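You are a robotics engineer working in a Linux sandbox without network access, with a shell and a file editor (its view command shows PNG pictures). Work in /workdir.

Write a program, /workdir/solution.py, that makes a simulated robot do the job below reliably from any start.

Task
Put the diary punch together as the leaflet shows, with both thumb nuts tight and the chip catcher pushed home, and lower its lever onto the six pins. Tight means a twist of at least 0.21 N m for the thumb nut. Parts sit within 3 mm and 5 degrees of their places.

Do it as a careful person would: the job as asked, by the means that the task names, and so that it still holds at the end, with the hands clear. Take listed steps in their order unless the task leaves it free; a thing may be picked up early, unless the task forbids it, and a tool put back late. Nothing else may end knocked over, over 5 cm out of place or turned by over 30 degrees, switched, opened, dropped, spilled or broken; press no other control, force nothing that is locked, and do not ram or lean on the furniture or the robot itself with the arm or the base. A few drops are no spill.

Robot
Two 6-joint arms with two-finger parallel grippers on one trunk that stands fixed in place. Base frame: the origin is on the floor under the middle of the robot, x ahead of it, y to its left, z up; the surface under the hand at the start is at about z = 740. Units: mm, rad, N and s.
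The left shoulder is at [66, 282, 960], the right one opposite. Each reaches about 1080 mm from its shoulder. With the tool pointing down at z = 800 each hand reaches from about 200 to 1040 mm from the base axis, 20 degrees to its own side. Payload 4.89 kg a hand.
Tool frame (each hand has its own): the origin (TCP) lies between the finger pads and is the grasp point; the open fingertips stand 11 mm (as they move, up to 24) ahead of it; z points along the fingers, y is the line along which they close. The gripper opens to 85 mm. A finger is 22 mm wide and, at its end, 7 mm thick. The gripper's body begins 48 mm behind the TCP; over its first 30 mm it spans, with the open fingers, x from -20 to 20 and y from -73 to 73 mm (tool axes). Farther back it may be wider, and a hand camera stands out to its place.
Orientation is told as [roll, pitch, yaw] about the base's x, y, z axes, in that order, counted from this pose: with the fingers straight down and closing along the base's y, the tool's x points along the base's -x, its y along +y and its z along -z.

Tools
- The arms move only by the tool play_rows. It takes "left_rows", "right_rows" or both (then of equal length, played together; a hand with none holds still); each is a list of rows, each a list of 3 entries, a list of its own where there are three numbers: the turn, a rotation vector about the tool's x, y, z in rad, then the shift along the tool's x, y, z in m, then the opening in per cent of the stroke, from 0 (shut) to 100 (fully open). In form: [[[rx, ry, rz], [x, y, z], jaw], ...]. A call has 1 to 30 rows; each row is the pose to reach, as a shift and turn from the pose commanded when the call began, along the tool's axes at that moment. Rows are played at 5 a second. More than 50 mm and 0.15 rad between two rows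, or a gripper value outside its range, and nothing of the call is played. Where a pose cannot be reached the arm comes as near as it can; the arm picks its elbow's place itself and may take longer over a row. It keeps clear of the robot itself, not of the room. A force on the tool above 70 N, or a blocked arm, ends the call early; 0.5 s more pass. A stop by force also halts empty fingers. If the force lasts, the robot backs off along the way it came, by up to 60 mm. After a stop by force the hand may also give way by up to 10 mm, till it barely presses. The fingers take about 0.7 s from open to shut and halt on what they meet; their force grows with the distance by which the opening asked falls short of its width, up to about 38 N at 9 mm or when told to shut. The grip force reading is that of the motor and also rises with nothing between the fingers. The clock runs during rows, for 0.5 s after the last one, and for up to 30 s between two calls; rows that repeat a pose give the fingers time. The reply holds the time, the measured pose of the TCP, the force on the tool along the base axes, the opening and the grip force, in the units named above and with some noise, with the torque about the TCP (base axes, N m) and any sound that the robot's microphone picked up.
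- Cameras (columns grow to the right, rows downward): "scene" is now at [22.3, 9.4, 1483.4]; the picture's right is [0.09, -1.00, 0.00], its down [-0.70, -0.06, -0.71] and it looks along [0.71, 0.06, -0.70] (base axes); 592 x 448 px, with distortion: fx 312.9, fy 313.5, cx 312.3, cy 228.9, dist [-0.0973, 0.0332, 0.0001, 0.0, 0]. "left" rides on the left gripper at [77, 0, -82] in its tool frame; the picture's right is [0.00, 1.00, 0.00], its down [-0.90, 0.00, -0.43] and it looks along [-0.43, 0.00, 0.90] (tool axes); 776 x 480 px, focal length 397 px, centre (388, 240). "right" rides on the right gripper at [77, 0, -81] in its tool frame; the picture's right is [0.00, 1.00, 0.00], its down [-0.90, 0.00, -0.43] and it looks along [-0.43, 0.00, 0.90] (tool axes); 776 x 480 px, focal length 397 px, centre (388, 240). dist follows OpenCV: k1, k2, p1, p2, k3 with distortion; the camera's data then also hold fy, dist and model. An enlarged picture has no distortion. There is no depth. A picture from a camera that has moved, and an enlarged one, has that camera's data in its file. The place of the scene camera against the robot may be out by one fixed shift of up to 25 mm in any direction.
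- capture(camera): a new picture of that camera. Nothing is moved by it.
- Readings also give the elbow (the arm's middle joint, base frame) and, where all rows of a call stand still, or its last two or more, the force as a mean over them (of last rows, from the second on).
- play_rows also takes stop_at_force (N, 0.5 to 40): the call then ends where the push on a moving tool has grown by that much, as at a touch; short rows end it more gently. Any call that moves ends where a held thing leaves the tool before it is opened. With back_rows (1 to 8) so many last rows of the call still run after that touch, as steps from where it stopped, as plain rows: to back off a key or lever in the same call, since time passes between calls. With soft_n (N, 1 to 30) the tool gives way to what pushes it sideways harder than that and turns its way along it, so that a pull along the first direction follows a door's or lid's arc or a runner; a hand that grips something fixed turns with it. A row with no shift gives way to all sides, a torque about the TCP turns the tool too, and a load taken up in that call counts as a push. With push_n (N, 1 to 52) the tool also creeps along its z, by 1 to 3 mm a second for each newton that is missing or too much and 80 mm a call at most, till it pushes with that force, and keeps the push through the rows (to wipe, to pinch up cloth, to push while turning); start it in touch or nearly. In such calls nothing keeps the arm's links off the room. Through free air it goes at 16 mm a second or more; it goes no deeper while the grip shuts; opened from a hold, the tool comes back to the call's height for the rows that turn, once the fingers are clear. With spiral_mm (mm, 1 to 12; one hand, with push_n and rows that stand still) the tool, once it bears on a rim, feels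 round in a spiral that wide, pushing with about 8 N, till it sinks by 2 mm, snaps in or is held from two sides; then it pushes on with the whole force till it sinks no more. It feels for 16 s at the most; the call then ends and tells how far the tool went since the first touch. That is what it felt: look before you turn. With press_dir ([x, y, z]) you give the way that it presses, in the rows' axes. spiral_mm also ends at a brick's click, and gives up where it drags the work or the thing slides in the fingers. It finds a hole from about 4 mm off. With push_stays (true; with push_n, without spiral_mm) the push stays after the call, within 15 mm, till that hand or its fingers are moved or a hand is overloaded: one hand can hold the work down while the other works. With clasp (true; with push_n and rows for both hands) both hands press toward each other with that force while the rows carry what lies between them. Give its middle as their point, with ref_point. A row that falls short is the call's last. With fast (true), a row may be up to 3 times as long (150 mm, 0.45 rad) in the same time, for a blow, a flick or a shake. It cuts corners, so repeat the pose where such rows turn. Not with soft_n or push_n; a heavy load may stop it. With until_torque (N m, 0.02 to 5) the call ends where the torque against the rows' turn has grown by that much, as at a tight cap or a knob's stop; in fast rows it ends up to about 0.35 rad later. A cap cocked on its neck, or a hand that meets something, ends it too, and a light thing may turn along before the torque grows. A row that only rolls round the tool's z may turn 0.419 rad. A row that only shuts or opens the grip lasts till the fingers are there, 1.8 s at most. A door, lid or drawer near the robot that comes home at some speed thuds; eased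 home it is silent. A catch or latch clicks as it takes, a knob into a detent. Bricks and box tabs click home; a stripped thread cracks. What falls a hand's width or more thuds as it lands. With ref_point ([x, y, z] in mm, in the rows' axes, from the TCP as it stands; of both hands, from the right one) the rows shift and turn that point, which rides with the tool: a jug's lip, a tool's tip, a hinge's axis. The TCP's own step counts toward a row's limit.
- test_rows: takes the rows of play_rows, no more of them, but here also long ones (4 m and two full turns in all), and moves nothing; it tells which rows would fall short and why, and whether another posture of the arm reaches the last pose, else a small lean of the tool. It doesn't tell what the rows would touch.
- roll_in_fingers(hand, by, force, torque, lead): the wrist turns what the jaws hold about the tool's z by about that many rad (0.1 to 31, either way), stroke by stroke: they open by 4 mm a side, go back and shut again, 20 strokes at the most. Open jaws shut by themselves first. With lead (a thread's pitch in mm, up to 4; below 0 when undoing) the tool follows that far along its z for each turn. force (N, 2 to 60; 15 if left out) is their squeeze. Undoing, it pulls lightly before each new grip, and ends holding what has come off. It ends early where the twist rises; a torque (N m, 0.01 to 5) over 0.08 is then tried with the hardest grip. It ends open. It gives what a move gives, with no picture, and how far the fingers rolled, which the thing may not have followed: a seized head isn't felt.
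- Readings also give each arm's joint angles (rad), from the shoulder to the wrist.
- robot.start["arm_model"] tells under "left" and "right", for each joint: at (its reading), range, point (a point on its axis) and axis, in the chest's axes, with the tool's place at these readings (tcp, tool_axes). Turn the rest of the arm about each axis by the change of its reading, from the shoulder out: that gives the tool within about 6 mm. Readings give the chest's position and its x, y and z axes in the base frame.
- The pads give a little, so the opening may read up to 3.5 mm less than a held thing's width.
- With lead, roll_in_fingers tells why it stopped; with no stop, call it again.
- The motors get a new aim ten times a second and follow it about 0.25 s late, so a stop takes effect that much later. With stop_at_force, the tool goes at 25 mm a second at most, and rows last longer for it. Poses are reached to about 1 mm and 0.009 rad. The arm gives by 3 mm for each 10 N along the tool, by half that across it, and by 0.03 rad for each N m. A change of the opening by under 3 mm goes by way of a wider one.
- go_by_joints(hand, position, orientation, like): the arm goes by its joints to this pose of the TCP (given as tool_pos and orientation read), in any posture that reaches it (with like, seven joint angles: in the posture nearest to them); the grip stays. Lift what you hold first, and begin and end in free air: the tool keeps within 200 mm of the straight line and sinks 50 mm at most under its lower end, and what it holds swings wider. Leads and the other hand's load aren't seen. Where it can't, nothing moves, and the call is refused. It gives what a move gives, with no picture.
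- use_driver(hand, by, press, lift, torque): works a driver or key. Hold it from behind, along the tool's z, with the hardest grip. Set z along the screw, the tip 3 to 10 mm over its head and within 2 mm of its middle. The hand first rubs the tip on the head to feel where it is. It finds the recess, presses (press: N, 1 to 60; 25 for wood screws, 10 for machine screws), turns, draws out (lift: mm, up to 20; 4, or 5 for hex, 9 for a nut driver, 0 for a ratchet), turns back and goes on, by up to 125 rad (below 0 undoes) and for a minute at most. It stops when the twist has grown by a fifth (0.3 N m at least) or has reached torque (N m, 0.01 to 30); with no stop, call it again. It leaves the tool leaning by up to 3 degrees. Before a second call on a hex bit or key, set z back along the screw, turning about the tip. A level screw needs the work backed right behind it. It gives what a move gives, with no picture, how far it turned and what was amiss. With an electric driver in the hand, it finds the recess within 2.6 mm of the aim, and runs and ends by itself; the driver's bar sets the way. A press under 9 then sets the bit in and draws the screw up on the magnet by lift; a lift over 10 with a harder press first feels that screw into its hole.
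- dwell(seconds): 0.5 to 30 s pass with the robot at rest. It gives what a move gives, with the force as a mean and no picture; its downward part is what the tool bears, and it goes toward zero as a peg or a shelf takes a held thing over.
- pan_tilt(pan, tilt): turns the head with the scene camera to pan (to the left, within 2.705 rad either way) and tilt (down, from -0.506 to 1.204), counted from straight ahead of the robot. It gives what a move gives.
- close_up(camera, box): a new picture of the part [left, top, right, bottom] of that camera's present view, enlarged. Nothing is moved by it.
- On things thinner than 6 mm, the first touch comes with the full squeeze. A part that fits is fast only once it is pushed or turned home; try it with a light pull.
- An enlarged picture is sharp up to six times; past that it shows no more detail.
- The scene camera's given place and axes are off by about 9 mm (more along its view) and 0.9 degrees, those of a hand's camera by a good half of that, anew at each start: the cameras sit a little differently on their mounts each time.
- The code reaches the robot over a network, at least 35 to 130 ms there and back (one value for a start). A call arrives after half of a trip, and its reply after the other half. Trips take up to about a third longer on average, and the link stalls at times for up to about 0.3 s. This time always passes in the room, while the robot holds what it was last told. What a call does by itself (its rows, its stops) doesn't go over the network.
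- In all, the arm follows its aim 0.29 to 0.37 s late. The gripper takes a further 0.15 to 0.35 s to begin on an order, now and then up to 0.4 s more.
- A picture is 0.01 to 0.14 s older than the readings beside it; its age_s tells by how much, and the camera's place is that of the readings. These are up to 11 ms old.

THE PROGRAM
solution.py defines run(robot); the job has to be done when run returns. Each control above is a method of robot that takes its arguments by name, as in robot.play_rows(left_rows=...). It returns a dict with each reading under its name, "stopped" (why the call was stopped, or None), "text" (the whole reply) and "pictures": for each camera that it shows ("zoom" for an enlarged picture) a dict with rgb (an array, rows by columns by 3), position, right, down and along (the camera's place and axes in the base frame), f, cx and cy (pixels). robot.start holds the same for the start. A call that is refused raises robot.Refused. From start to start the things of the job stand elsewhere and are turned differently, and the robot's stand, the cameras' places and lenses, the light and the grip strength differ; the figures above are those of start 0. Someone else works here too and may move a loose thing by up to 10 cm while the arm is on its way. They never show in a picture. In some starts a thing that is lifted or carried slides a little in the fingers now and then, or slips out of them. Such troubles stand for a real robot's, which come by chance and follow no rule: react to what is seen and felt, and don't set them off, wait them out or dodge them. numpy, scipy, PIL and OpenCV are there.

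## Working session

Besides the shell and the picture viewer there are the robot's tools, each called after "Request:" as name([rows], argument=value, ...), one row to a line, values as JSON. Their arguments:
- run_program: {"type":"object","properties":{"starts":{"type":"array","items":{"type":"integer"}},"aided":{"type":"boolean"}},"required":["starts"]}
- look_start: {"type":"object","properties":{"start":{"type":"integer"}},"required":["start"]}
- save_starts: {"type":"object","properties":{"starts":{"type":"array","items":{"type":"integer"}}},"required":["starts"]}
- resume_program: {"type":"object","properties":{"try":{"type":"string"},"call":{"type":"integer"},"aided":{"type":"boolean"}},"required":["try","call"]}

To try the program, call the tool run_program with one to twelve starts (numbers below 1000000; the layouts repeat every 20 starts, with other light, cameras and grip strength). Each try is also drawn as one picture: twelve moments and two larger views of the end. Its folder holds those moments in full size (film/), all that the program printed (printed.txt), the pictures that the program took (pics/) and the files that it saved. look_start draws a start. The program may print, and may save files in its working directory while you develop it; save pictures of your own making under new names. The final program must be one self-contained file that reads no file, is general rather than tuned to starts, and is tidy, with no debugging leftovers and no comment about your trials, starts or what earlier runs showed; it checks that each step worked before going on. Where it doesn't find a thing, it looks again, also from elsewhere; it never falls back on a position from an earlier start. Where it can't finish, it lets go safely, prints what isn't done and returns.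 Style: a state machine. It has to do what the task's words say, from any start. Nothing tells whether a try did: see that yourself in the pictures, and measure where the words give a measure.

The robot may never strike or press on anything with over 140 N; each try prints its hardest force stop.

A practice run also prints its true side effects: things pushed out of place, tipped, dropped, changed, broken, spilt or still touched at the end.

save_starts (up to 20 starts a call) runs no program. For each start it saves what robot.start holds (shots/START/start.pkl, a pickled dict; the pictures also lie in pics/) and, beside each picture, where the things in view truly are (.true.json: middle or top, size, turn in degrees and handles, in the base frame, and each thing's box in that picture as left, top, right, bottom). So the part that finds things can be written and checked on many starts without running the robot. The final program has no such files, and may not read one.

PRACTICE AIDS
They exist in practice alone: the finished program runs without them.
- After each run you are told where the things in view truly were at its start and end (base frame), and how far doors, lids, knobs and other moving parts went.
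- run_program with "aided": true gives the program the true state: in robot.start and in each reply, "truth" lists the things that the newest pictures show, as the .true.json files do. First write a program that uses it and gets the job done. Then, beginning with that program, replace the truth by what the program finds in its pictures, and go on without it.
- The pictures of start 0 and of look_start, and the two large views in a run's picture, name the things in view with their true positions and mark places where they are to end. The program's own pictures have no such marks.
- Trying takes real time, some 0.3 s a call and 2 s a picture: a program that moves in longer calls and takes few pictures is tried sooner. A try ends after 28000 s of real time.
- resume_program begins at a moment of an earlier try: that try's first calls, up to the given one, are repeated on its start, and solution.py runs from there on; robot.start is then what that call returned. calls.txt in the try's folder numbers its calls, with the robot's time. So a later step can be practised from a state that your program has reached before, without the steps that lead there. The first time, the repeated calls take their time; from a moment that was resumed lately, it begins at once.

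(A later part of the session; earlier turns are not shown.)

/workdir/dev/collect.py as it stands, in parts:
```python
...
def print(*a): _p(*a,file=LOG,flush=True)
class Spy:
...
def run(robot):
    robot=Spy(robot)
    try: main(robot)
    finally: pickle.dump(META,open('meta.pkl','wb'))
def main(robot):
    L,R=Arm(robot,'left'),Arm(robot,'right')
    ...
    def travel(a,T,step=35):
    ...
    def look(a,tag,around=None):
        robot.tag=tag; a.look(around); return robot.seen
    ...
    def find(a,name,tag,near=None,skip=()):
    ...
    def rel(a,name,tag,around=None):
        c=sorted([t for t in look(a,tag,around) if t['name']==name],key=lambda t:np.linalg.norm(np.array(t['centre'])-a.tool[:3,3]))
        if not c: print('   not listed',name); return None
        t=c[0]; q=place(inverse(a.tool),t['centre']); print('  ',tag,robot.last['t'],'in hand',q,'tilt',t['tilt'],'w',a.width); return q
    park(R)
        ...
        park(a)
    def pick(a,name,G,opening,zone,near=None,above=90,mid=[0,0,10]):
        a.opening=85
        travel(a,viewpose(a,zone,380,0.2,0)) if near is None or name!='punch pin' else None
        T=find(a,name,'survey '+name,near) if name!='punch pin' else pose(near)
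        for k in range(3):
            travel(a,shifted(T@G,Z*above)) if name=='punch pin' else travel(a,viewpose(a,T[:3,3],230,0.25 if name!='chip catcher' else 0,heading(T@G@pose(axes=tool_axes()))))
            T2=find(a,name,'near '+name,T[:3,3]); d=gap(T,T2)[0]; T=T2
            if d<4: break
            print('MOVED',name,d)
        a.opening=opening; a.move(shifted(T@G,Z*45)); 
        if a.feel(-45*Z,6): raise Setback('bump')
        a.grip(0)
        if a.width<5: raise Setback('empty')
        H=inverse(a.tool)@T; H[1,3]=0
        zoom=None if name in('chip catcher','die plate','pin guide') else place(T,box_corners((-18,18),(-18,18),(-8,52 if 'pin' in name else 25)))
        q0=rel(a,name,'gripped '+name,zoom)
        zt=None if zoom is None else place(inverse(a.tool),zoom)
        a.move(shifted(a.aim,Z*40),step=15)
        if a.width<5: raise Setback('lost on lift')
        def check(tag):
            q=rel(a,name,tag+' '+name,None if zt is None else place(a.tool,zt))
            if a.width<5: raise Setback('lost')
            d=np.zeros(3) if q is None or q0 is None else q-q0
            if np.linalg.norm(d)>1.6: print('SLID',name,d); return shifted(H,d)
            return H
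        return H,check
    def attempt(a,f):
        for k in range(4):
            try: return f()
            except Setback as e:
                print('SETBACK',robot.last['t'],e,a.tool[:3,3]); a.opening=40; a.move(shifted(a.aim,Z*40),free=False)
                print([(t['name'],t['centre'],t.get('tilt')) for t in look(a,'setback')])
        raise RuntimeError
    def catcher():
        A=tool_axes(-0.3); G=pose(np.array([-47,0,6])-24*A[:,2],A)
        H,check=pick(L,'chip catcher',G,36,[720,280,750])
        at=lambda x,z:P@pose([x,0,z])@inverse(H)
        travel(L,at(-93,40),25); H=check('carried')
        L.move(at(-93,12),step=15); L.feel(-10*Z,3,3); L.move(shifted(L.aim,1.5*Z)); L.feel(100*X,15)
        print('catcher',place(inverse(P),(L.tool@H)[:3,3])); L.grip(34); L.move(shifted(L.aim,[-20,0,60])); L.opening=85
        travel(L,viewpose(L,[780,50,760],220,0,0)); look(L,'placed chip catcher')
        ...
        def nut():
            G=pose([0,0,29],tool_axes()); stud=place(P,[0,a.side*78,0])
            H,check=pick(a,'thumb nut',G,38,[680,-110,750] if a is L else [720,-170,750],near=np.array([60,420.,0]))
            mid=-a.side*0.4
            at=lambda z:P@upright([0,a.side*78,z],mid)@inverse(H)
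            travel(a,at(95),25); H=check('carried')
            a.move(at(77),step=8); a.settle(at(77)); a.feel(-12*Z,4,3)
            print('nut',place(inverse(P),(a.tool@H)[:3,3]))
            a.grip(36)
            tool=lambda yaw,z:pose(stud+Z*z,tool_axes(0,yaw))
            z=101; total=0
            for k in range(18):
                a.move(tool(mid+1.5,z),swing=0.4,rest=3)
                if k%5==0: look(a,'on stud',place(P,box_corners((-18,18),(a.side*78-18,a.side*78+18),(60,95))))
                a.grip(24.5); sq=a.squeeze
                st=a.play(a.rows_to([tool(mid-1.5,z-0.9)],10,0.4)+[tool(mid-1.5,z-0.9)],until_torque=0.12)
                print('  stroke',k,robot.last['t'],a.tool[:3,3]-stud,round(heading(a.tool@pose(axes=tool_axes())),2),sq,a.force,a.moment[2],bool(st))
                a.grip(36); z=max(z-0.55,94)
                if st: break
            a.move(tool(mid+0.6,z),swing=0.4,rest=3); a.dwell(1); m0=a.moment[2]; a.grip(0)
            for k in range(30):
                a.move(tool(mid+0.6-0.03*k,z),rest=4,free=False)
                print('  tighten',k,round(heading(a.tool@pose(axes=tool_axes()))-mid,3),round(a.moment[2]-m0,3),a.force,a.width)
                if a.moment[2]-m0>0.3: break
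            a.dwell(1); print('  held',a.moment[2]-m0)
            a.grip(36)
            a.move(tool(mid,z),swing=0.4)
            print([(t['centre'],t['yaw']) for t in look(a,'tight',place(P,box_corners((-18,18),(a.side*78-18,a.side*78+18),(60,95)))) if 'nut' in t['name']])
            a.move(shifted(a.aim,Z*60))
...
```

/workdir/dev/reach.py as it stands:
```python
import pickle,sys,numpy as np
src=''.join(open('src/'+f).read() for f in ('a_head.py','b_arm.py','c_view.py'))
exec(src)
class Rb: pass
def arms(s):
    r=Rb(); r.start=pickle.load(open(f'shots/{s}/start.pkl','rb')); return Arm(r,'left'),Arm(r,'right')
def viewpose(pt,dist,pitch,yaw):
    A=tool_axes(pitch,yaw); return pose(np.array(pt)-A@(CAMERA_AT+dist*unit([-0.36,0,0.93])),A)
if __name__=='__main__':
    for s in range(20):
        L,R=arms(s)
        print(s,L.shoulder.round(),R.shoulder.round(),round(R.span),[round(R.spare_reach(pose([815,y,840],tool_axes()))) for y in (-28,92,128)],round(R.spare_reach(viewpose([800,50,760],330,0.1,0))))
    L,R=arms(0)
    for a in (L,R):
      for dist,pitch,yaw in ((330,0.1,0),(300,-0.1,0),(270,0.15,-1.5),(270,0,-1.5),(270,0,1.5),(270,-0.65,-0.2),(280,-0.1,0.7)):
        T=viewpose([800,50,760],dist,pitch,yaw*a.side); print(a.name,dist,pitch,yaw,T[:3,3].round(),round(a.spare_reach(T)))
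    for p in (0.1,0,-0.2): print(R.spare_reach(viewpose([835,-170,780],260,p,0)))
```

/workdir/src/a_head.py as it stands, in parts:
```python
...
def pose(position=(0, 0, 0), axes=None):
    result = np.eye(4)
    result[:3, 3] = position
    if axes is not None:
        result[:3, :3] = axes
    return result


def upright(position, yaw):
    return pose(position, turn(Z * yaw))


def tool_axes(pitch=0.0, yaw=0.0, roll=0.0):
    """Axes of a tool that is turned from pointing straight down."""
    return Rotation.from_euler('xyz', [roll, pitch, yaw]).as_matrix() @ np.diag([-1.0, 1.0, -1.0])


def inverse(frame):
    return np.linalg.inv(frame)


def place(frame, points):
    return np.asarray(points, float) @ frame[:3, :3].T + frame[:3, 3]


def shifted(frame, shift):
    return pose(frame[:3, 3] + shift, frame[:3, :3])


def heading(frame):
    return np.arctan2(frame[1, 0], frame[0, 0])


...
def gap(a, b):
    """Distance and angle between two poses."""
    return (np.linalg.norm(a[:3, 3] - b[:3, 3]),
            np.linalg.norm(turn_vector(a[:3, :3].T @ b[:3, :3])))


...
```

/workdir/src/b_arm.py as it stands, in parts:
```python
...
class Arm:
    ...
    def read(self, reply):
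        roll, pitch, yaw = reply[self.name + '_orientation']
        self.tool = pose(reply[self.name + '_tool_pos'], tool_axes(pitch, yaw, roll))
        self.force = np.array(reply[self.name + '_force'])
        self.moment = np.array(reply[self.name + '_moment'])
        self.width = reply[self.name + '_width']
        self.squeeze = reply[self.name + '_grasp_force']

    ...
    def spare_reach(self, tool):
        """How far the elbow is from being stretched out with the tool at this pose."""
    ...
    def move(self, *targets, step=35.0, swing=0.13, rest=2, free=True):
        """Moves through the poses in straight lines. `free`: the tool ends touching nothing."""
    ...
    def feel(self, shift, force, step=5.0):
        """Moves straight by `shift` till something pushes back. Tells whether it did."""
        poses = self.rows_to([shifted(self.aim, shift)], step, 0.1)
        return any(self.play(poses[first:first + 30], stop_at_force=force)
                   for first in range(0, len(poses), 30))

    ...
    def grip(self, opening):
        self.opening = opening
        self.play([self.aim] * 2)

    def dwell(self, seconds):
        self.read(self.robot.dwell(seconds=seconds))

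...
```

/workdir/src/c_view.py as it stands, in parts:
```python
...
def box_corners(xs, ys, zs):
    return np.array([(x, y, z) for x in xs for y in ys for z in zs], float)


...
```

View /tmp/m.png

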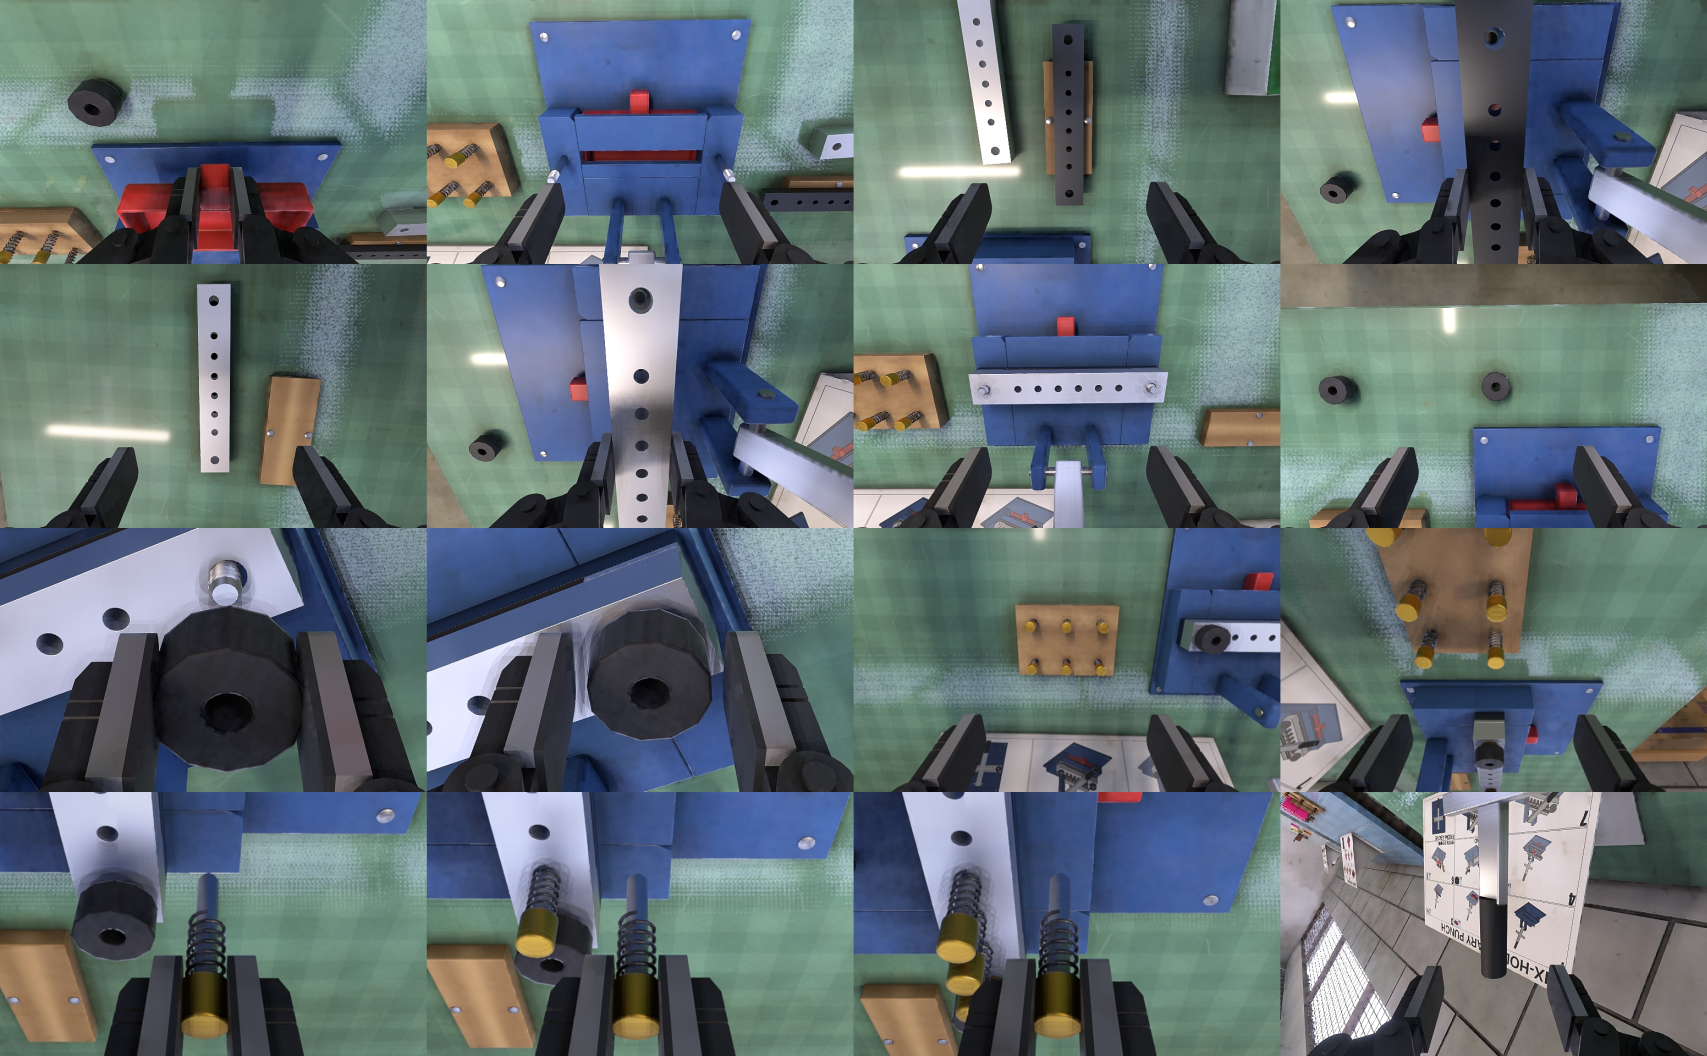

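```bash
cd /workdir; python3 - <<'E'
s=open('dev/collect.py').read()
a=s.index("        for k in range(3):\n            travel(a,shifted(T@G")
b=s.index("        if a.feel(-45*Z,6)")
s=s[:a]+"""        if name=='thumb nut' and T[1,3]<-225: G=upright([0,0,0],np.pi/2)@G
        a.opening=opening
        for k in range(3):
            travel(a,shifted(T@G,Z*above))
            T2=find(a,name,'hover '+name,T[:3,3]); d=gap(T,T2)[0]; T=T2
            if d<4: break
            print('MOVED',name,d)
        if name in('thumb nut','punch pin'): look(a,'hoverzoom '+name,place(T,box_corners((-25,25),(-25,25),(0,50 if 'pin' in name else 20))))
        a.move(shifted(T@G,Z*45))
"""+s[b:]
s=s.replace("near=None,above=90","near=None,above=70")
s=s.replace("        return H,check\n","        return H,check,G\n").replace("H,check=pick","H,check,G=pick")
s=s.replace("            at=lambda z:P@upright([0,a.side*78,z],mid)@inverse(H)\n","            at=lambda z:P@upright([0,a.side*78,z],mid-heading(G@pose(axes=tool_axes())))@inverse(H)\n")
a=s.index("            a.move(tool(mid+0.6,z),swing=0.4,rest=3); a.dwell(1)")
b=s.index("            a.grip(36)\n            a.move(tool(mid,z)")
s=s[:a]+"""            a.move(tool(mid+0.8,z),swing=0.4,rest=3); a.grip(0); ms=[]
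            for k in range(1,17):
                a.move(tool(mid+0.8-0.1*k,z),swing=0.04,rest=0,free=False); ms.append(float(a.moment[2]))
                if a.moment[2]>0.45: break
            print('TIGHT',a.squeeze,ms)
"""+s[b:]
s=s.replace("print('  ',tag,robot.last['t'],'in hand',q,'tilt',t['tilt'],'w',a.width); return q","print('  ',tag,robot.last['t'],'in hand',q,'tilt',t['tilt'],'w',a.width,'TILT' if t['tilt']>2 else ''); return q")
s=s.replace("print([(t['name'],t['centre'],t.get('tilt')) for t in look(a,'setback')])","print([(t['name'][-5:],t['centre'],t.get('tilt')) for t in look(a,'setback') if np.linalg.norm(np.array(t['centre'][:2])-a.tool[:2,3])<110 and t['name'][-4:]==f.__name__[-4:] or t.get('tilt',0)>3])")
s=s.replace("    try: main(robot)\n","    try: main(robot)\n    except Exception as e: print('ABORT',repr(e),robot.tag)\n")
open('dev/collect.py','w').write(s)
E
cat src/a_head.py src/b_arm.py src/c_view.py dev/collect.py > solution.py; python3 -m py_compile solution.py
```

```text
(no output)
```

Request:
run_program(starts=[6,7,8,9,10,11,12,13,14,15], aided=true)

```text
start 6: the program ran to its end; ended at 489 s after 258 calls; force stops 0; side effects: none; picture: runs/018_start6/film.png
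truly, at the start (base frame, mm): chip catcher middle [649.0, 267.0, 750.0], turned -110.0 degrees; die plate middle [890.0, 290.0, 756.0], turned -90.0 degrees; pin guide middle [788.0, 288.0, 750.0], turned -97.0 degrees; punch pin middle [810.0, -130.0, 768.0], turned -90.0 degrees; punch pin middle [810.0, -170.0, 768.0], turned -90.0 degrees; punch pin middle [810.0, -210.0, 768.0], turned -90.0 degrees; punch pin middle [860.0, -130.0, 768.0], turned -90.0 degrees; punch pin middle [860.0, -170.0, 768.0], turned -90.0 degrees; punch pin middle [860.0, -210.0, 768.0], turned -90.0 degrees; thumb nut middle [643.0, -83.0, 749.0], turned -129.0 degrees; thumb nut middle [613.0, -175.0, 749.0], turned -60.0 degrees; diary punch lever middle [940.0, 50.0, 927.0], turned to 125.0 degrees (shut 0.0, open 125.0)
truly, at the end (base frame, mm): chip catcher middle [796.0, 50.0, 756.0], turned -90.0 degrees; die plate middle [816.0, 49.0, 780.0], turned -90.0 degrees; pin guide middle [815.0, 50.0, 795.0], turned -90.0 degrees; punch pin middle [810.0, -130.0, 768.0], turned -90.0 degrees; punch pin middle [810.0, -170.0, 768.0], turned -90.0 degrees; punch pin middle [810.0, -210.0, 768.0], turned -90.0 degrees; punch pin middle [860.0, -130.0, 768.0], turned -90.0 degrees; punch pin middle [860.0, -170.0, 768.0], turned -90.0 degrees; punch pin middle [860.0, -210.0, 768.0], turned -90.0 degrees; thumb nut middle [815.0, 128.0, 814.0], turned -179.0 degrees; thumb nut middle [815.0, -28.0, 814.0], turned -75.0 degrees; diary punch lever middle [940.0, 50.0, 927.0], turned to 125.0 degrees (shut 0.0, open 125.0); leaflet middle [1104.0, -188.0, 873.0], turned -104.0 degrees
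truly, parts that move: diary punch lever turns from 0 (shut) to 125 (open) degrees: 125 at the start, 125 to 125 on the way, 125 at the end

start 7: the program ran to its end; ended at 451 s after 245 calls; force stops 0; side effects: none; picture: runs/018_start7/film.png
truly, at the start (base frame, mm): chip catcher middle [685.0, 265.0, 750.0], turned -97.0 degrees; die plate middle [889.0, 293.0, 756.0], turned -89.0 degrees; pin guide middle [805.0, 272.0, 750.0], turned -71.0 degrees; punch pin middle [810.0, -130.0, 768.0], turned -90.0 degrees; punch pin middle [810.0, -170.0, 768.0], turned -90.0 degrees; punch pin middle [810.0, -210.0, 768.0], turned -90.0 degrees; punch pin middle [860.0, -130.0, 768.0], turned -90.0 degrees; punch pin middle [860.0, -170.0, 768.0], turned -90.0 degrees; punch pin middle [860.0, -210.0, 768.0], turned -90.0 degrees; thumb nut middle [670.0, -145.0, 749.0], turned -68.0 degrees; thumb nut middle [702.0, -218.0, 749.0], turned -102.0 degrees
truly, at the end (base frame, mm): chip catcher middle [795.0, 50.0, 756.0], turned -90.0 degrees; die plate middle [815.0, 49.0, 780.0], turned -90.0 degrees; pin guide middle [815.0, 49.0, 795.0], turned -90.0 degrees; punch pin middle [810.0, -130.0, 768.0], turned -90.0 degrees; punch pin middle [810.0, -170.0, 768.0], turned -90.0 degrees; punch pin middle [810.0, -210.0, 768.0], turned -90.0 degrees; punch pin middle [860.0, -130.0, 768.0], turned -90.0 degrees; punch pin middle [860.0, -170.0, 768.0], turned -90.0 degrees; punch pin middle [860.0, -210.0, 768.0], turned -90.0 degrees; thumb nut middle [815.0, 128.0, 814.0], turned -121.0 degrees; thumb nut middle [815.0, -28.0, 816.0], turned -175.0 degrees; diary punch lever middle [940.0, 50.0, 927.0], turned to 125.0 degrees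 (shut 0.0, open 125.0); leaflet middle [1078.0, -279.0, 873.0], turned -84.0 degrees
truly, parts that move: diary punch lever turns from 0 (shut) to 125 (open) degrees: 125 at the start, 125 to 125 on the way, 125 at the end

start 8: the program ran to its end; ended at 272 s after 156 calls; force stops 0; side effects: none; picture: runs/018_start8/film.png
truly, at the start (base frame, mm): chip catcher middle [693.0, 308.0, 750.0], turned -106.0 degrees; die plate middle [890.0, 290.0, 756.0], turned -90.0 degrees; pin guide middle [803.0, 306.0, 750.0], turned -100.0 degrees; punch pin middle [810.0, -130.0, 768.0], turned -90.0 degrees; punch pin middle [810.0, -170.0, 768.0], turned -90.0 degrees; punch pin middle [810.0, -210.0, 768.0], turned -90.0 degrees; punch pin middle [860.0, -130.0, 768.0], turned -90.0 degrees; punch pin middle [860.0, -170.0, 768.0], turned -90.0 degrees; punch pin middle [860.0, -210.0, 768.0], turned -90.0 degrees; thumb nut middle [606.0, -51.0, 749.0], turned -111.0 degrees; thumb nut middle [714.0, -186.0, 749.0], turned -58.0 degrees; diary punch lever middle [940.0, 50.0, 927.0], turned to 125.0 degrees (shut 0.0, open 125.0)
truly, at the end (base frame, mm): chip catcher middle [796.0, 51.0, 756.0], turned -90.0 degrees; die plate middle [815.0, 50.0, 780.0], turned -90.0 degrees; pin guide middle [814.0, 50.0, 795.0], turned -90.0 degrees; punch pin middle [810.0, -130.0, 768.0], turned -90.0 degrees; punch pin middle [810.0, -170.0, 768.0], turned -90.0 degrees; punch pin middle [810.0, -210.0, 768.0], turned -90.0 degrees; punch pin middle [860.0, -130.0, 768.0], turned -90.0 degrees; punch pin middle [860.0, -170.0, 768.0], turned -90.0 degrees; punch pin middle [860.0, -210.0, 768.0], turned -90.0 degrees; thumb nut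 middle [815.0, 128.0, 818.0], turned -47.0 degrees; thumb nut middle [815.0, 128.0, 836.0], turned -89.0 degrees; diary punch lever middle [940.0, 50.0, 927.0], turned to 125.0 degrees (shut 0.0, open 125.0)
truly, parts that move: diary punch lever turns from 0 (shut) to 125 (open) degrees: 125 at the start, 125 to 125 on the way, 125 at the end

start 9: the program ran to its end; ended at 472 s after 263 calls; force stops 0; side effects: none; picture: runs/018_start9/film.png
truly, at the start (base frame, mm): chip catcher middle [699.0, 251.0, 750.0], turned -86.0 degrees; die plate middle [890.0, 290.0, 756.0], turned -90.0 degrees; pin guide middle [815.0, 317.0, 750.0], turned -97.0 degrees; punch pin middle [810.0, -130.0, 768.0], turned -90.0 degrees; punch pin middle [810.0, -170.0, 768.0], turned -90.0 degrees; punch pin middle [810.0, -210.0, 768.0], turned -90.0 degrees; punch pin middle [860.0, -130.0, 768.0], turned -90.0 degrees; punch pin middle [860.0, -170.0, 768.0], turned -90.0 degrees; punch pin middle [860.0, -210.0, 768.0], turned -90.0 degrees; thumb nut middle [634.0, -5.0, 749.0], turned -83.0 degrees; thumb nut middle [739.0, -261.0, 749.0], turned -59.0 degrees
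truly, at the end (base frame, mm): chip catcher middle [795.0, 49.0, 756.0], turned -90.0 degrees; die plate middle [815.0, 50.0, 780.0], turned -90.0 degrees; pin guide middle [815.0, 50.0, 795.0], turned -90.0 degrees; punch pin middle [810.0, -130.0, 768.0], turned -90.0 degrees; punch pin middle [810.0, -170.0, 768.0], turned -90.0 degrees; punch pin middle [810.0, -210.0, 768.0], turned -90.0 degrees; punch pin middle [860.0, -130.0, 768.0], turned -90.0 degrees; punch pin middle [860.0, -170.0, 768.0], turned -90.0 degrees; punch pin middle [860.0, -210.0, 768.0], turned -90.0 degrees; thumb nut middle [815.0, 128.0, 814.0], turned -131.0 degrees; thumb nut middle [815.0, -28.0, 814.0], turned -160.0 degrees; diary punch lever middle [940.0, 50.0, 927.0], turned to 125.0 degrees (shut 0.0, open 125.0); leaflet middle [1089.0, -233.0, 873.0], turned -72.0 degrees
truly, parts that move: diary punch lever turns from 0 (shut) to 125 (open) degrees: 125 at the start, 125 to 125 on the way, 125 at the end

start 10: the program ran to its end; ended at 241 s after 133 calls; force stops 0; side effects: none; picture: runs/018_start10/film.png
truly, at the start (base frame, mm): chip catcher middle [676.0, 263.0, 750.0], turned -111.0 degrees; die plate middle [890.0, 290.0, 756.0], turned -90.0 degrees; pin guide middle [829.0, 329.0, 750.0], turned -89.0 degrees; punch pin middle [810.0, -130.0, 768.0], turned -90.0 degrees; punch pin middle [810.0, -170.0, 768.0], turned -90.0 degrees; punch pin middle [810.0, -210.0, 768.0], turned -90.0 degrees; punch pin middle [860.0, -130.0, 768.0], turned -90.0 degrees; punch pin middle [860.0, -170.0, 768.0], turned -90.0 degrees; punch pin middle [860.0, -210.0, 768.0], turned -90.0 degrees; thumb nut middle [672.0, -106.0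, 749.0], turned -85.0 degrees; thumb nut middle [744.0, -232.0, 749.0], turned -86.0 degrees; diary punch lever middle [940.0, 50.0, 927.0], turned to 125.0 degrees (shut 0.0, open 125.0)
truly, at the end (base frame, mm): chip catcher middle [796.0, 50.0, 756.0], turned -90.0 degrees; die plate middle [816.0, 50.0, 780.0], turned -90.0 degrees; pin guide middle [816.0, 50.0, 795.0], turned -90.0 degrees; punch pin middle [810.0, -130.0, 768.0], turned -90.0 degrees; punch pin middle [810.0, -170.0, 768.0], turned -90.0 degrees; punch pin middle [810.0, -210.0, 768.0], turned -90.0 degrees; punch pin middle [860.0, -130.0, 768.0], turned -90.0 degrees; punch pin middle [860.0, -170.0, 768.0], turned -90.0 degrees; punch pin middle [860.0, -210.0, 768.0], turned -90.0 degrees; thumb nut middle [815.0, 128.0, 819.0], turned -125.0 degrees; thumb nut middle [744.0, -232.0, 749.0], turned -86.0 degrees; diary punch lever middle [940.0, 50.0, 927.0], turned to 125.0 degrees (shut 0.0, open 125.0); leaflet middle [1044.0, -338.0, 873.0], turned -89.0 degrees
truly, parts that move: diary punch lever turns from 0 (shut) to 125 (open) degrees: 125 at the start, 125 to 125 on the way, 125 at the end

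start 11: the program ran to its end; ended at 177 s after 96 calls; force stops 0; side effects: none; picture: runs/018_start11/film.png
truly, at the start (base frame, mm): chip catcher middle [677.0, 279.0, 750.0], turned -107.0 degrees; die plate middle [890.0, 290.0, 756.0], turned -90.0 degrees; pin guide middle [791.0, 279.0, 750.0], turned -102.0 degrees; punch pin middle [810.0, -130.0, 768.0], turned -90.0 degrees; punch pin middle [810.0, -170.0, 768.0], turned -90.0 degrees; punch pin middle [810.0, -210.0, 768.0], turned -90.0 degrees; punch pin middle [860.0, -130.0, 768.0], turned -90.0 degrees; punch pin middle [860.0, -170.0, 768.0], turned -90.0 degrees; punch pin middle [860.0, -210.0, 768.0], turned -90.0 degrees; thumb nut middle [764.0, -197.0, 749.0], turned -119.0 degrees; thumb nut middle [711.0, -225.0, 749.0], turned -103.0 degrees; diary punch lever middle [940.0, 50.0, 927.0], turned to 125.0 degrees (shut 0.0, open 125.0)
truly, at the end (base frame, mm): chip catcher middle [795.0, 50.0, 756.0], turned -90.0 degrees; die plate middle [816.0, 49.0, 780.0], turned -90.0 degrees; pin guide middle [814.0, 49.0, 795.0], turned -90.0 degrees; punch pin middle [810.0, -130.0, 768.0], turned -90.0 degrees; punch pin middle [810.0, -170.0, 768.0], turned -90.0 degrees; punch pin middle [860.0, -130.0, 768.0], turned -90.0 degrees; punch pin middle [860.0, -210.0, 768.0], turned -90.0 degrees; thumb nut middle [764.0, -197.0, 749.0], turned -119.0 degrees; thumb nut middle [711.0, -225.0, 749.0], turned -103.0 degrees; diary punch lever middle [940.0, 50.0, 927.0], turned to 125.0 degrees (shut 0.0, open 125.0)
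truly, parts that move: diary punch lever turns from 0 (shut) to 125 (open) degrees: 125 at the start, 125 to 125 on the way, 125 at the end

start 12: the program ran to its end; ended at 483 s after 253 calls; force stops 0; side effects: none; picture: runs/018_start12/film.png
truly, at the start (base frame, mm): chip catcher middle [682.0, 266.0, 750.0], turned -69.0 degrees; die plate middle [890.0, 290.0, 756.0], turned -90.0 degrees; pin guide middle [804.0, 332.0, 750.0], turned -79.0 degrees; punch pin middle [810.0, -130.0, 768.0], turned -90.0 degrees; punch pin middle [810.0, -170.0, 768.0], turned -90.0 degrees; punch pin middle [810.0, -210.0, 768.0], turned -90.0 degrees; punch pin middle [860.0, -130.0, 768.0], turned -90.0 degrees; punch pin middle [860.0, -170.0, 768.0], turned -90.0 degrees; punch pin middle [860.0, -210.0, 768.0], turned -90.0 degrees; thumb nut middle [770.0, -146.0, 749.0], turned -89.0 degrees; thumb nut middle [767.0, -214.0, 749.0], turned -127.0 degrees; diary punch lever middle [940.0, 50.0, 927.0], turned to 125.0 degrees (shut 0.0, open 125.0)
truly, at the end (base frame, mm): chip catcher middle [795.0, 49.0, 756.0], turned -90.0 degrees; die plate middle [815.0, 49.0, 780.0], turned -90.0 degrees; pin guide middle [815.0, 50.0, 795.0], turned -90.0 degrees; punch pin middle [810.0, -130.0, 768.0], turned -90.0 degrees; punch pin middle [810.0, -170.0, 768.0], turned -90.0 degrees; punch pin middle [810.0, -210.0, 768.0], turned -90.0 degrees; punch pin middle [860.0, -130.0, 768.0], turned -90.0 degrees; punch pin middle [860.0, -170.0, 768.0], turned -90.0 degrees; punch pin middle [860.0, -210.0, 768.0], turned -90.0 degrees; thumb nut middle [815.0, 128.0, 814.0], turned -141.0 degrees; thumb nut middle [815.0, -28.0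, 814.0], turned -129.0 degrees; diary punch lever middle [940.0, 50.0, 927.0], turned to 125.0 degrees (shut 0.0, open 125.0); leaflet middle [1139.0, -317.0, 873.0], turned -80.0 degrees
truly, parts that move: diary punch lever turns from 0 (shut) to 125 (open) degrees: 125 at the start, 125 to 125 on the way, 125 at the end

start 13: the program ran to its end; ended at 196 s after 105 calls; force stops 0; side effects: none; picture: runs/018_start13/film.png
truly, at the start (base frame, mm): chip catcher middle [688.0, 305.0, 750.0], turned -111.0 degrees; die plate middle [890.0, 290.0, 756.0], turned -90.0 degrees; pin guide middle [827.0, 330.0, 750.0], turned -91.0 degrees; punch pin middle [810.0, -130.0, 768.0], turned -90.0 degrees; punch pin middle [810.0, -170.0, 768.0], turned -90.0 degrees; punch pin middle [810.0, -210.0, 768.0], turned -90.0 degrees; punch pin middle [860.0, -130.0, 768.0], turned -90.0 degrees; punch pin middle [860.0, -170.0, 768.0], turned -90.0 degrees; punch pin middle [860.0, -210.0, 768.0], turned -90.0 degrees; thumb nut middle [770.0, -160.0, 749.0], turned -84.0 degrees; thumb nut middle [727.0, -216.0, 749.0], turned -88.0 degrees
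truly, at the end (base frame, mm): chip catcher middle [796.0, 50.0, 756.0], turned -90.0 degrees; die plate middle [815.0, 49.0, 780.0], turned -90.0 degrees; pin guide middle [815.0, 50.0, 795.0], turned -90.0 degrees; punch pin middle [810.0, -130.0, 768.0], turned -90.0 degrees; punch pin middle [810.0, -170.0, 768.0], turned -90.0 degrees; punch pin middle [860.0, -130.0, 768.0], turned -90.0 degrees; punch pin middle [860.0, -170.0, 768.0], turned -90.0 degrees; thumb nut middle [770.0, -160.0, 749.0], turned -84.0 degrees; thumb nut middle [727.0, -216.0, 749.0], turned -88.0 degrees; diary punch lever middle [940.0, 50.0, 927.0], turned to 125.0 degrees (shut 0.0, open 125.0)
truly, parts that move: diary punch lever turns from 0 (shut) to 125 (open) degrees: 125 at the start, 125 to 125 on the way, 125 at the end

start 14: the program ran to its end; ended at 531 s after 278 calls; force stops 0; side effects: none; picture: runs/018_start14/film.png
truly, at the start (base frame, mm): chip catcher middle [646.0, 281.0, 750.0], turned -86.0 degrees; die plate middle [893.0, 294.0, 756.0], turned -90.0 degrees; pin guide middle [815.0, 296.0, 750.0], turned -98.0 degrees; punch pin middle [810.0, -130.0, 768.0], turned -90.0 degrees; punch pin middle [810.0, -170.0, 768.0], turned -90.0 degrees; punch pin middle [810.0, -210.0, 768.0], turned -90.0 degrees; punch pin middle [860.0, -130.0, 768.0], turned -90.0 degrees; punch pin middle [860.0, -170.0, 768.0], turned -90.0 degrees; punch pin middle [860.0, -210.0, 768.0], turned -90.0 degrees; thumb nut middle [647.0, -142.0, 749.0], turned -72.0 degrees; thumb nut middle [733.0, -248.0, 749.0], turned -86.0 degrees
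truly, at the end (base frame, mm): chip catcher middle [795.0, 50.0, 756.0], turned -90.0 degrees; die plate middle [815.0, 50.0, 780.0], turned -90.0 degrees; pin guide middle [815.0, 49.0, 795.0], turned -89.0 degrees; punch pin middle [810.0, -130.0, 768.0], turned -90.0 degrees; punch pin middle [810.0, -170.0, 768.0], turned -90.0 degrees; punch pin middle [810.0, -210.0, 768.0], turned -90.0 degrees; punch pin middle [860.0, -130.0, 768.0], turned -90.0 degrees; punch pin middle [860.0, -170.0, 768.0], turned -90.0 degrees; punch pin middle [860.0, -210.0, 768.0], turned -90.0 degrees; thumb nut middle [815.0, 128.0, 814.0], turned -120.0 degrees; thumb nut middle [815.0, -28.0, 814.0], turned -178.0 degrees; diary punch lever middle [940.0, 50.0, 927.0], turned to 125.0 degrees (shut 0.0, open 125.0); leaflet middle [1139.0, -252.0, 873.0], turned -86.0 degrees
truly, parts that move: diary punch lever turns from 0 (shut) to 125 (open) degrees: 125 at the start, 125 to 125 on the way, 125 at the end

start 15: the program ran to its end; ended at 524 s after 272 calls; force stops 0; side effects: none; picture: runs/018_start15/film.png
truly, at the start (base frame, mm): chip catcher middle [661.0, 275.0, 750.0], turned -105.0 degrees; die plate middle [890.0, 290.0, 756.0], turned -90.0 degrees; pin guide middle [786.0, 311.0, 750.0], turned -81.0 degrees; punch pin middle [810.0, -130.0, 768.0], turned -90.0 degrees; punch pin middle [810.0, -170.0, 768.0], turned -90.0 degrees; punch pin middle [810.0, -210.0, 768.0], turned -90.0 degrees; punch pin middle [860.0, -130.0, 768.0], turned -90.0 degrees; punch pin middle [860.0, -170.0, 768.0], turned -90.0 degrees; punch pin middle [860.0, -210.0, 768.0], turned -90.0 degrees; thumb nut middle [631.0, -61.0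, 749.0], turned -80.0 degrees; thumb nut middle [677.0, -143.0, 749.0], turned -78.0 degrees; diary punch lever middle [940.0, 50.0, 927.0], turned to 125.0 degrees (shut 0.0, open 125.0)
truly, at the end (base frame, mm): chip catcher middle [796.0, 49.0, 756.0], turned -90.0 degrees; die plate middle [815.0, 50.0, 780.0], turned -90.0 degrees; pin guide middle [815.0, 49.0, 795.0], turned -90.0 degrees; punch pin middle [810.0, -130.0, 768.0], turned -90.0 degrees; punch pin middle [810.0, -170.0, 768.0], turned -90.0 degrees; punch pin middle [810.0, -210.0, 768.0], turned -90.0 degrees; punch pin middle [860.0, -130.0, 768.0], turned -90.0 degrees; punch pin middle [860.0, -170.0, 768.0], turned -90.0 degrees; punch pin middle [860.0, -210.0, 768.0], turned -90.0 degrees; thumb nut middle [815.0, 128.0, 814.0], turned -132.0 degrees; thumb nut middle [815.0, -28.0, 814.0], turned -81.0 degrees; diary punch lever middle [940.0, 50.0, 927.0], turned to 125.0 degrees (shut 0.0, open 125.0); leaflet middle [1144.0, -311.0, 873.0], turned -94.0 degrees
truly, parts that move: diary punch lever turns from 0 (shut) to 125 (open) degrees: 125 at the start, 125 to 125 on the way, 125 at the end
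```

```bash
cd /workdir; for d in runs/018_*; do cp -r $d data/; done; grep -A1 "SETBACK\|SLID\|MOVED\|ABORT\|TILT\|sound\|left the" data/018*/log.txt | grep -v "^--" | cut -c10-260 | sed 's/log.txt//'; grep TIGHT data/018*/log.txt | cut -c10-160| sed 's/log.txt//'; grep -c spiral data/018*/log.txt | cut -c15- | tr '\n' ' '
```

```text
start10/:   stop: 218.6 stopped in row 6 (left hand): the held thing left the tool; the commanded pose is now the measured one
start10/:SETBACK 218.6 the part slipped out of the fingers [814.2 127.9 839.2]
start10/-[]
start10/:SETBACK 226.7 the left arm fell short of a pose [ 710.6 -175.   965.1]
start10/-[]
start10/:SETBACK 231.9 the left arm fell short of a pose [ 660.6 -109.5  996.3]
start10/-[]
start10/:SETBACK 239.1 the left arm fell short of a pose [ 709.6 -182.2  954.5]
start10/-[]
start10/:ABORT RuntimeError() setback
start11/:SETBACK 158.8 the left arm fell short of a pose [ 702.5 -199.2  934. ]
start11/-[]
start11/:SETBACK 163.6 the left arm fell short of a pose [ 661.4 -111.2  997. ]
start11/-[]
start11/:SETBACK 170.3 the left arm fell short of a pose [ 700.7 -208.7  925.1]
start11/-[]
start11/:SETBACK 175.6 the left arm fell short of a pose [ 663.5 -106.5  998.9]
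start11/-[]
start11/:ABORT RuntimeError() setback
start12/:SETBACK 60.9 empty [642.6 251.8 769.9]
start12/-[('tcher', [706.0, 332.0, 750.0], 0)]
start12/:ABORT UnboundLocalError("cannot access local variable 'G' where it is not associated with a value") survey pins
start13/:SETBACK 133.8 bump [827.4 329.8 782. ]
start13/-[]
start13/:SETBACK 178.5 the left arm fell short of a pose [ 747.8 -149.2  933.4]
start13/-[]
start13/:SETBACK 183.1 the left arm fell short of a pose [ 662.  -110.2  997.2]
start13/-[]
start13/:SETBACK 190.1 the left arm fell short of a pose [ 747.7 -147.6  932.8]
start13/-[]
start13/:SETBACK 194.7 the left arm fell short of a pose [ 662.3 -108.8  997.4]
start13/-[]
start13/:ABORT RuntimeError() setback
start14/:ABORT UnboundLocalError("cannot access local variable 'G' where it is not associated with a value") survey pins
start15/:   stop: 65.3 stopped in row 5 (left hand): the held thing left the tool; the commanded pose is now the measured one
start15/:SETBACK 65.3 the part slipped out of the fingers [620.  286.6 809.6]
start15/-[('tcher', [661.0, 275.0, 750.0], 0)]
start15/:ABORT UnboundLocalError("cannot access local variable 'G' where it is not associated with a value") survey pins
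start6/:ABORT UnboundLocalError("cannot access local variable 'G' where it is not associated with a value") survey pins
start7/:   stop: 434.9 stopped in row 9 (right hand): the held thing left the tool; the commanded pose is now the measured one
start7/:SETBACK 434.9 the part slipped out of the fingers [814.6 -27.7 836. ]
start7/-[]
start7/:SETBACK 440.1 not seen thumb nut [ 715.8 -171.8 1029.6]
start7/-[]
start7/:SETBACK 444.4 not seen thumb nut [ 714.7 -168.8 1029.3]
start7/-[]
start7/:SETBACK 449.3 not seen thumb nut [ 714.6 -169.6 1029.1]
start7/-[]
start7/:ABORT RuntimeError() setback
start8/:SETBACK 166.4 empty [605.6 -50.7 769.3]
start8/-[]
start8/:   stop: 240.8 stopped in row 9 (left hand): the held thing left the tool; the commanded pose is now the measured one
start8/:SETBACK 240.8 the part slipped out of the fingers [815.2 128.2 837.4]
start8/-[]
start8/:ABORT Refused('row 1 steps farther than a row can; nothing moved') carried thumb nut
start9/:ABORT UnboundLocalError("cannot access local variable 'G' where it is not associated with a value") survey pins
start12/:TIGHT 41.0 [0.29, 0.35, 0.33, 0.5]
start12/:TIGHT 40.9 [0.4, 0.48]
start14/:TIGHT 19.7 [-0.04, 0.14, 0.15, 0.31, 0.39, 0.31, 0.29, 0.26, 0.19, 0.16, 0.02, 0.0, 0.21, 0.37, 0.28, 0.3]
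start14/:TIGHT 19.9 [0.23, 0.2, 0.1, 0.11, -0.02, 0.29, 0.29, 0.44, 0.22, 0.28, 0.19, 0.16, 0.11, 0.03, -0.03, 0.36]
start15/:TIGHT 40.9 [0.1, 0.07, 0.19, 0.21, 0.31, 0.38, 0.41, 0.63]
start15/:TIGHT 40.9 [0.12, 0.14, 0.2, 0.15, 0.36, 0.35, 0.58]
start6/:TIGHT 30.1 [0.16, 0.32, 0.22, 0.13, 0.07, 0.37, 0.41, 0.52]
start6/:TIGHT 30.3 [0.02, 0.25, 0.33, 0.36, 0.45, 0.58]
start7/:TIGHT 24.3 [-0.06, 0.2, 0.28, 0.41, 0.44, 0.43, 0.33, 0.28, 0.21, 0.12, 0.1, 0.05, 0.06, 0.43, 0.32, 0.3]
start9/:TIGHT 21.6 [0.11, 0.06, -0.11, 0.13, 0.27, 0.3, 0.38, 0.33, 0.3, 0.23, 0.2, 0.14, 0.1, -0.03, 0.28, 0.36]
start9/:TIGHT 21.9 [-0.04, 0.17, 0.22, 0.29, 0.47]
10/log.txt:0 11/log.txt:0 12/log.txt:0 13/log.txt:0 14/log.txt:2 15/log.txt:0 6/log.txt:0 7/log.txt:0 8/log.txt:0 9/log.txt:0 
```

```bash
cd /workdir; python3 - <<'E'
import re,glob,numpy as np
np.set_printoptions(suppress=True,precision=1)
n=0
for f in sorted(glob.glob('data/*/log.txt'))+['runs/014_start1/printed.txt']:
    g=None
    for l in open(f):
        m=re.match(r'\s+(gripped|carried) (\w+ \w+) \S+ in hand \[(.*?)\] tilt (\d+) w (\S+)',l)
        if m:
            q=np.array(m[3].split(),float)
            if m[1]=='gripped': g=q;t0=int(m[4])
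            else:
                n+=1
                if np.linalg.norm(q-g)>1.25 or int(m[4])>1: print(f,m[2],q-g,t0,m[4],m[5])
print(n)
E
grep -B3 -A1 "left the tool" data/018_start{7,8,10}/log.txt | cut -c15-130 | sed 's/log.txt//'; cat >> dev/reach.py <<'E'
    print()
    for p in (0,-0.1,-0.2,-0.3):
        print(p,[round(R.spare_reach(pose([815,128,742+z]-24*tool_axes(p,y)[:,2],tool_axes(p,y)))) for y in (0,0.6,1.2) for z in (78,150)])
E
python3 dev/reach.py | tail -4
```

```text
data/018_start6/log.txt die plate [-0.5 -0.9  0.8] 0 0 30.3
data/018_start7/log.txt thumb nut [ 1.3  0.  -0.3] 1 1 27.2
runs/014_start1/printed.txt thumb nut [-1.1 -0.7 -0.4] 0 0 26.1
90
7/-  stroke 5 409.0 [ 0.1 -0.4 97.4] -1.1 6.6 [-0.4  0.   0. ] -0.03 False
7/-  stroke 6 417.5 [ 0.1 -0.6 97.1] -1.1 9.4 [-0.4 -0.6 -0.3] 0.04 False
7/-  stroke 7 426.0 [ 0.  -0.7 96.7] -1.1 11.6 [-0.2 -0.3  2.7] 0.01 False
7/:   stop: 434.9 stopped in row 9 (right hand): the held thing left the tool; the commanded pose is now the 
7/-SETBACK 434.9 the part slipped out of the fingers [814.6 -27.7 836. ]

8/-  stroke 2 214.9 [-0.2 -0.4 98.6] -1.9 15.0 [ 2.  -3.4  0.6] 0.02 False
8/-  stroke 3 223.5 [-0.1 -0.4 98.4] -1.9 17.6 [ 0.3 -2.6  0.3] 0.04 False
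8/-  stroke 4 231.6 [-0.1 -0.9 98. ] -1.9 14.2 [-0.1 -2.8  2.2] 0.03 False
8/:   stop: 240.8 stopped in row 9 (left hand): the held thing left the tool; the commanded pose is now the m
8/-SETBACK 240.8 the part slipped out of the fingers [815.2 128.2 837.4]

10/-  stroke 1 193.9 [ -0.1  -0.7 100.5] -1.9 4.8 [ 0.9 -2.6 -0.1] 0.02 False
10/-  stroke 2 202.2 [  0.1  -0.6 100.1] -1.9 6.4 [-0.5 -3.5  0.6] 0.0 False
10/-  stroke 3 210.6 [ 0.  -0.7 99.9] -1.9 6.9 [-2.5 -2.9  1.1] 0.01 False
10/:   stop: 218.6 stopped in row 6 (left hand): the held thing left the tool; the commanded pose is now the 
10/-SETBACK 218.6 the part slipped out of the fingers [814.2 127.9 839.2]
0 [-16, -30, -16, -30, -16, -30]
-0.1 [6, -7, 12, -2, 7, -6]
-0.2 [28, 15, 38, 26, 30, 17]
-0.3 [48, 37, 64, 52, 51, 39]
```

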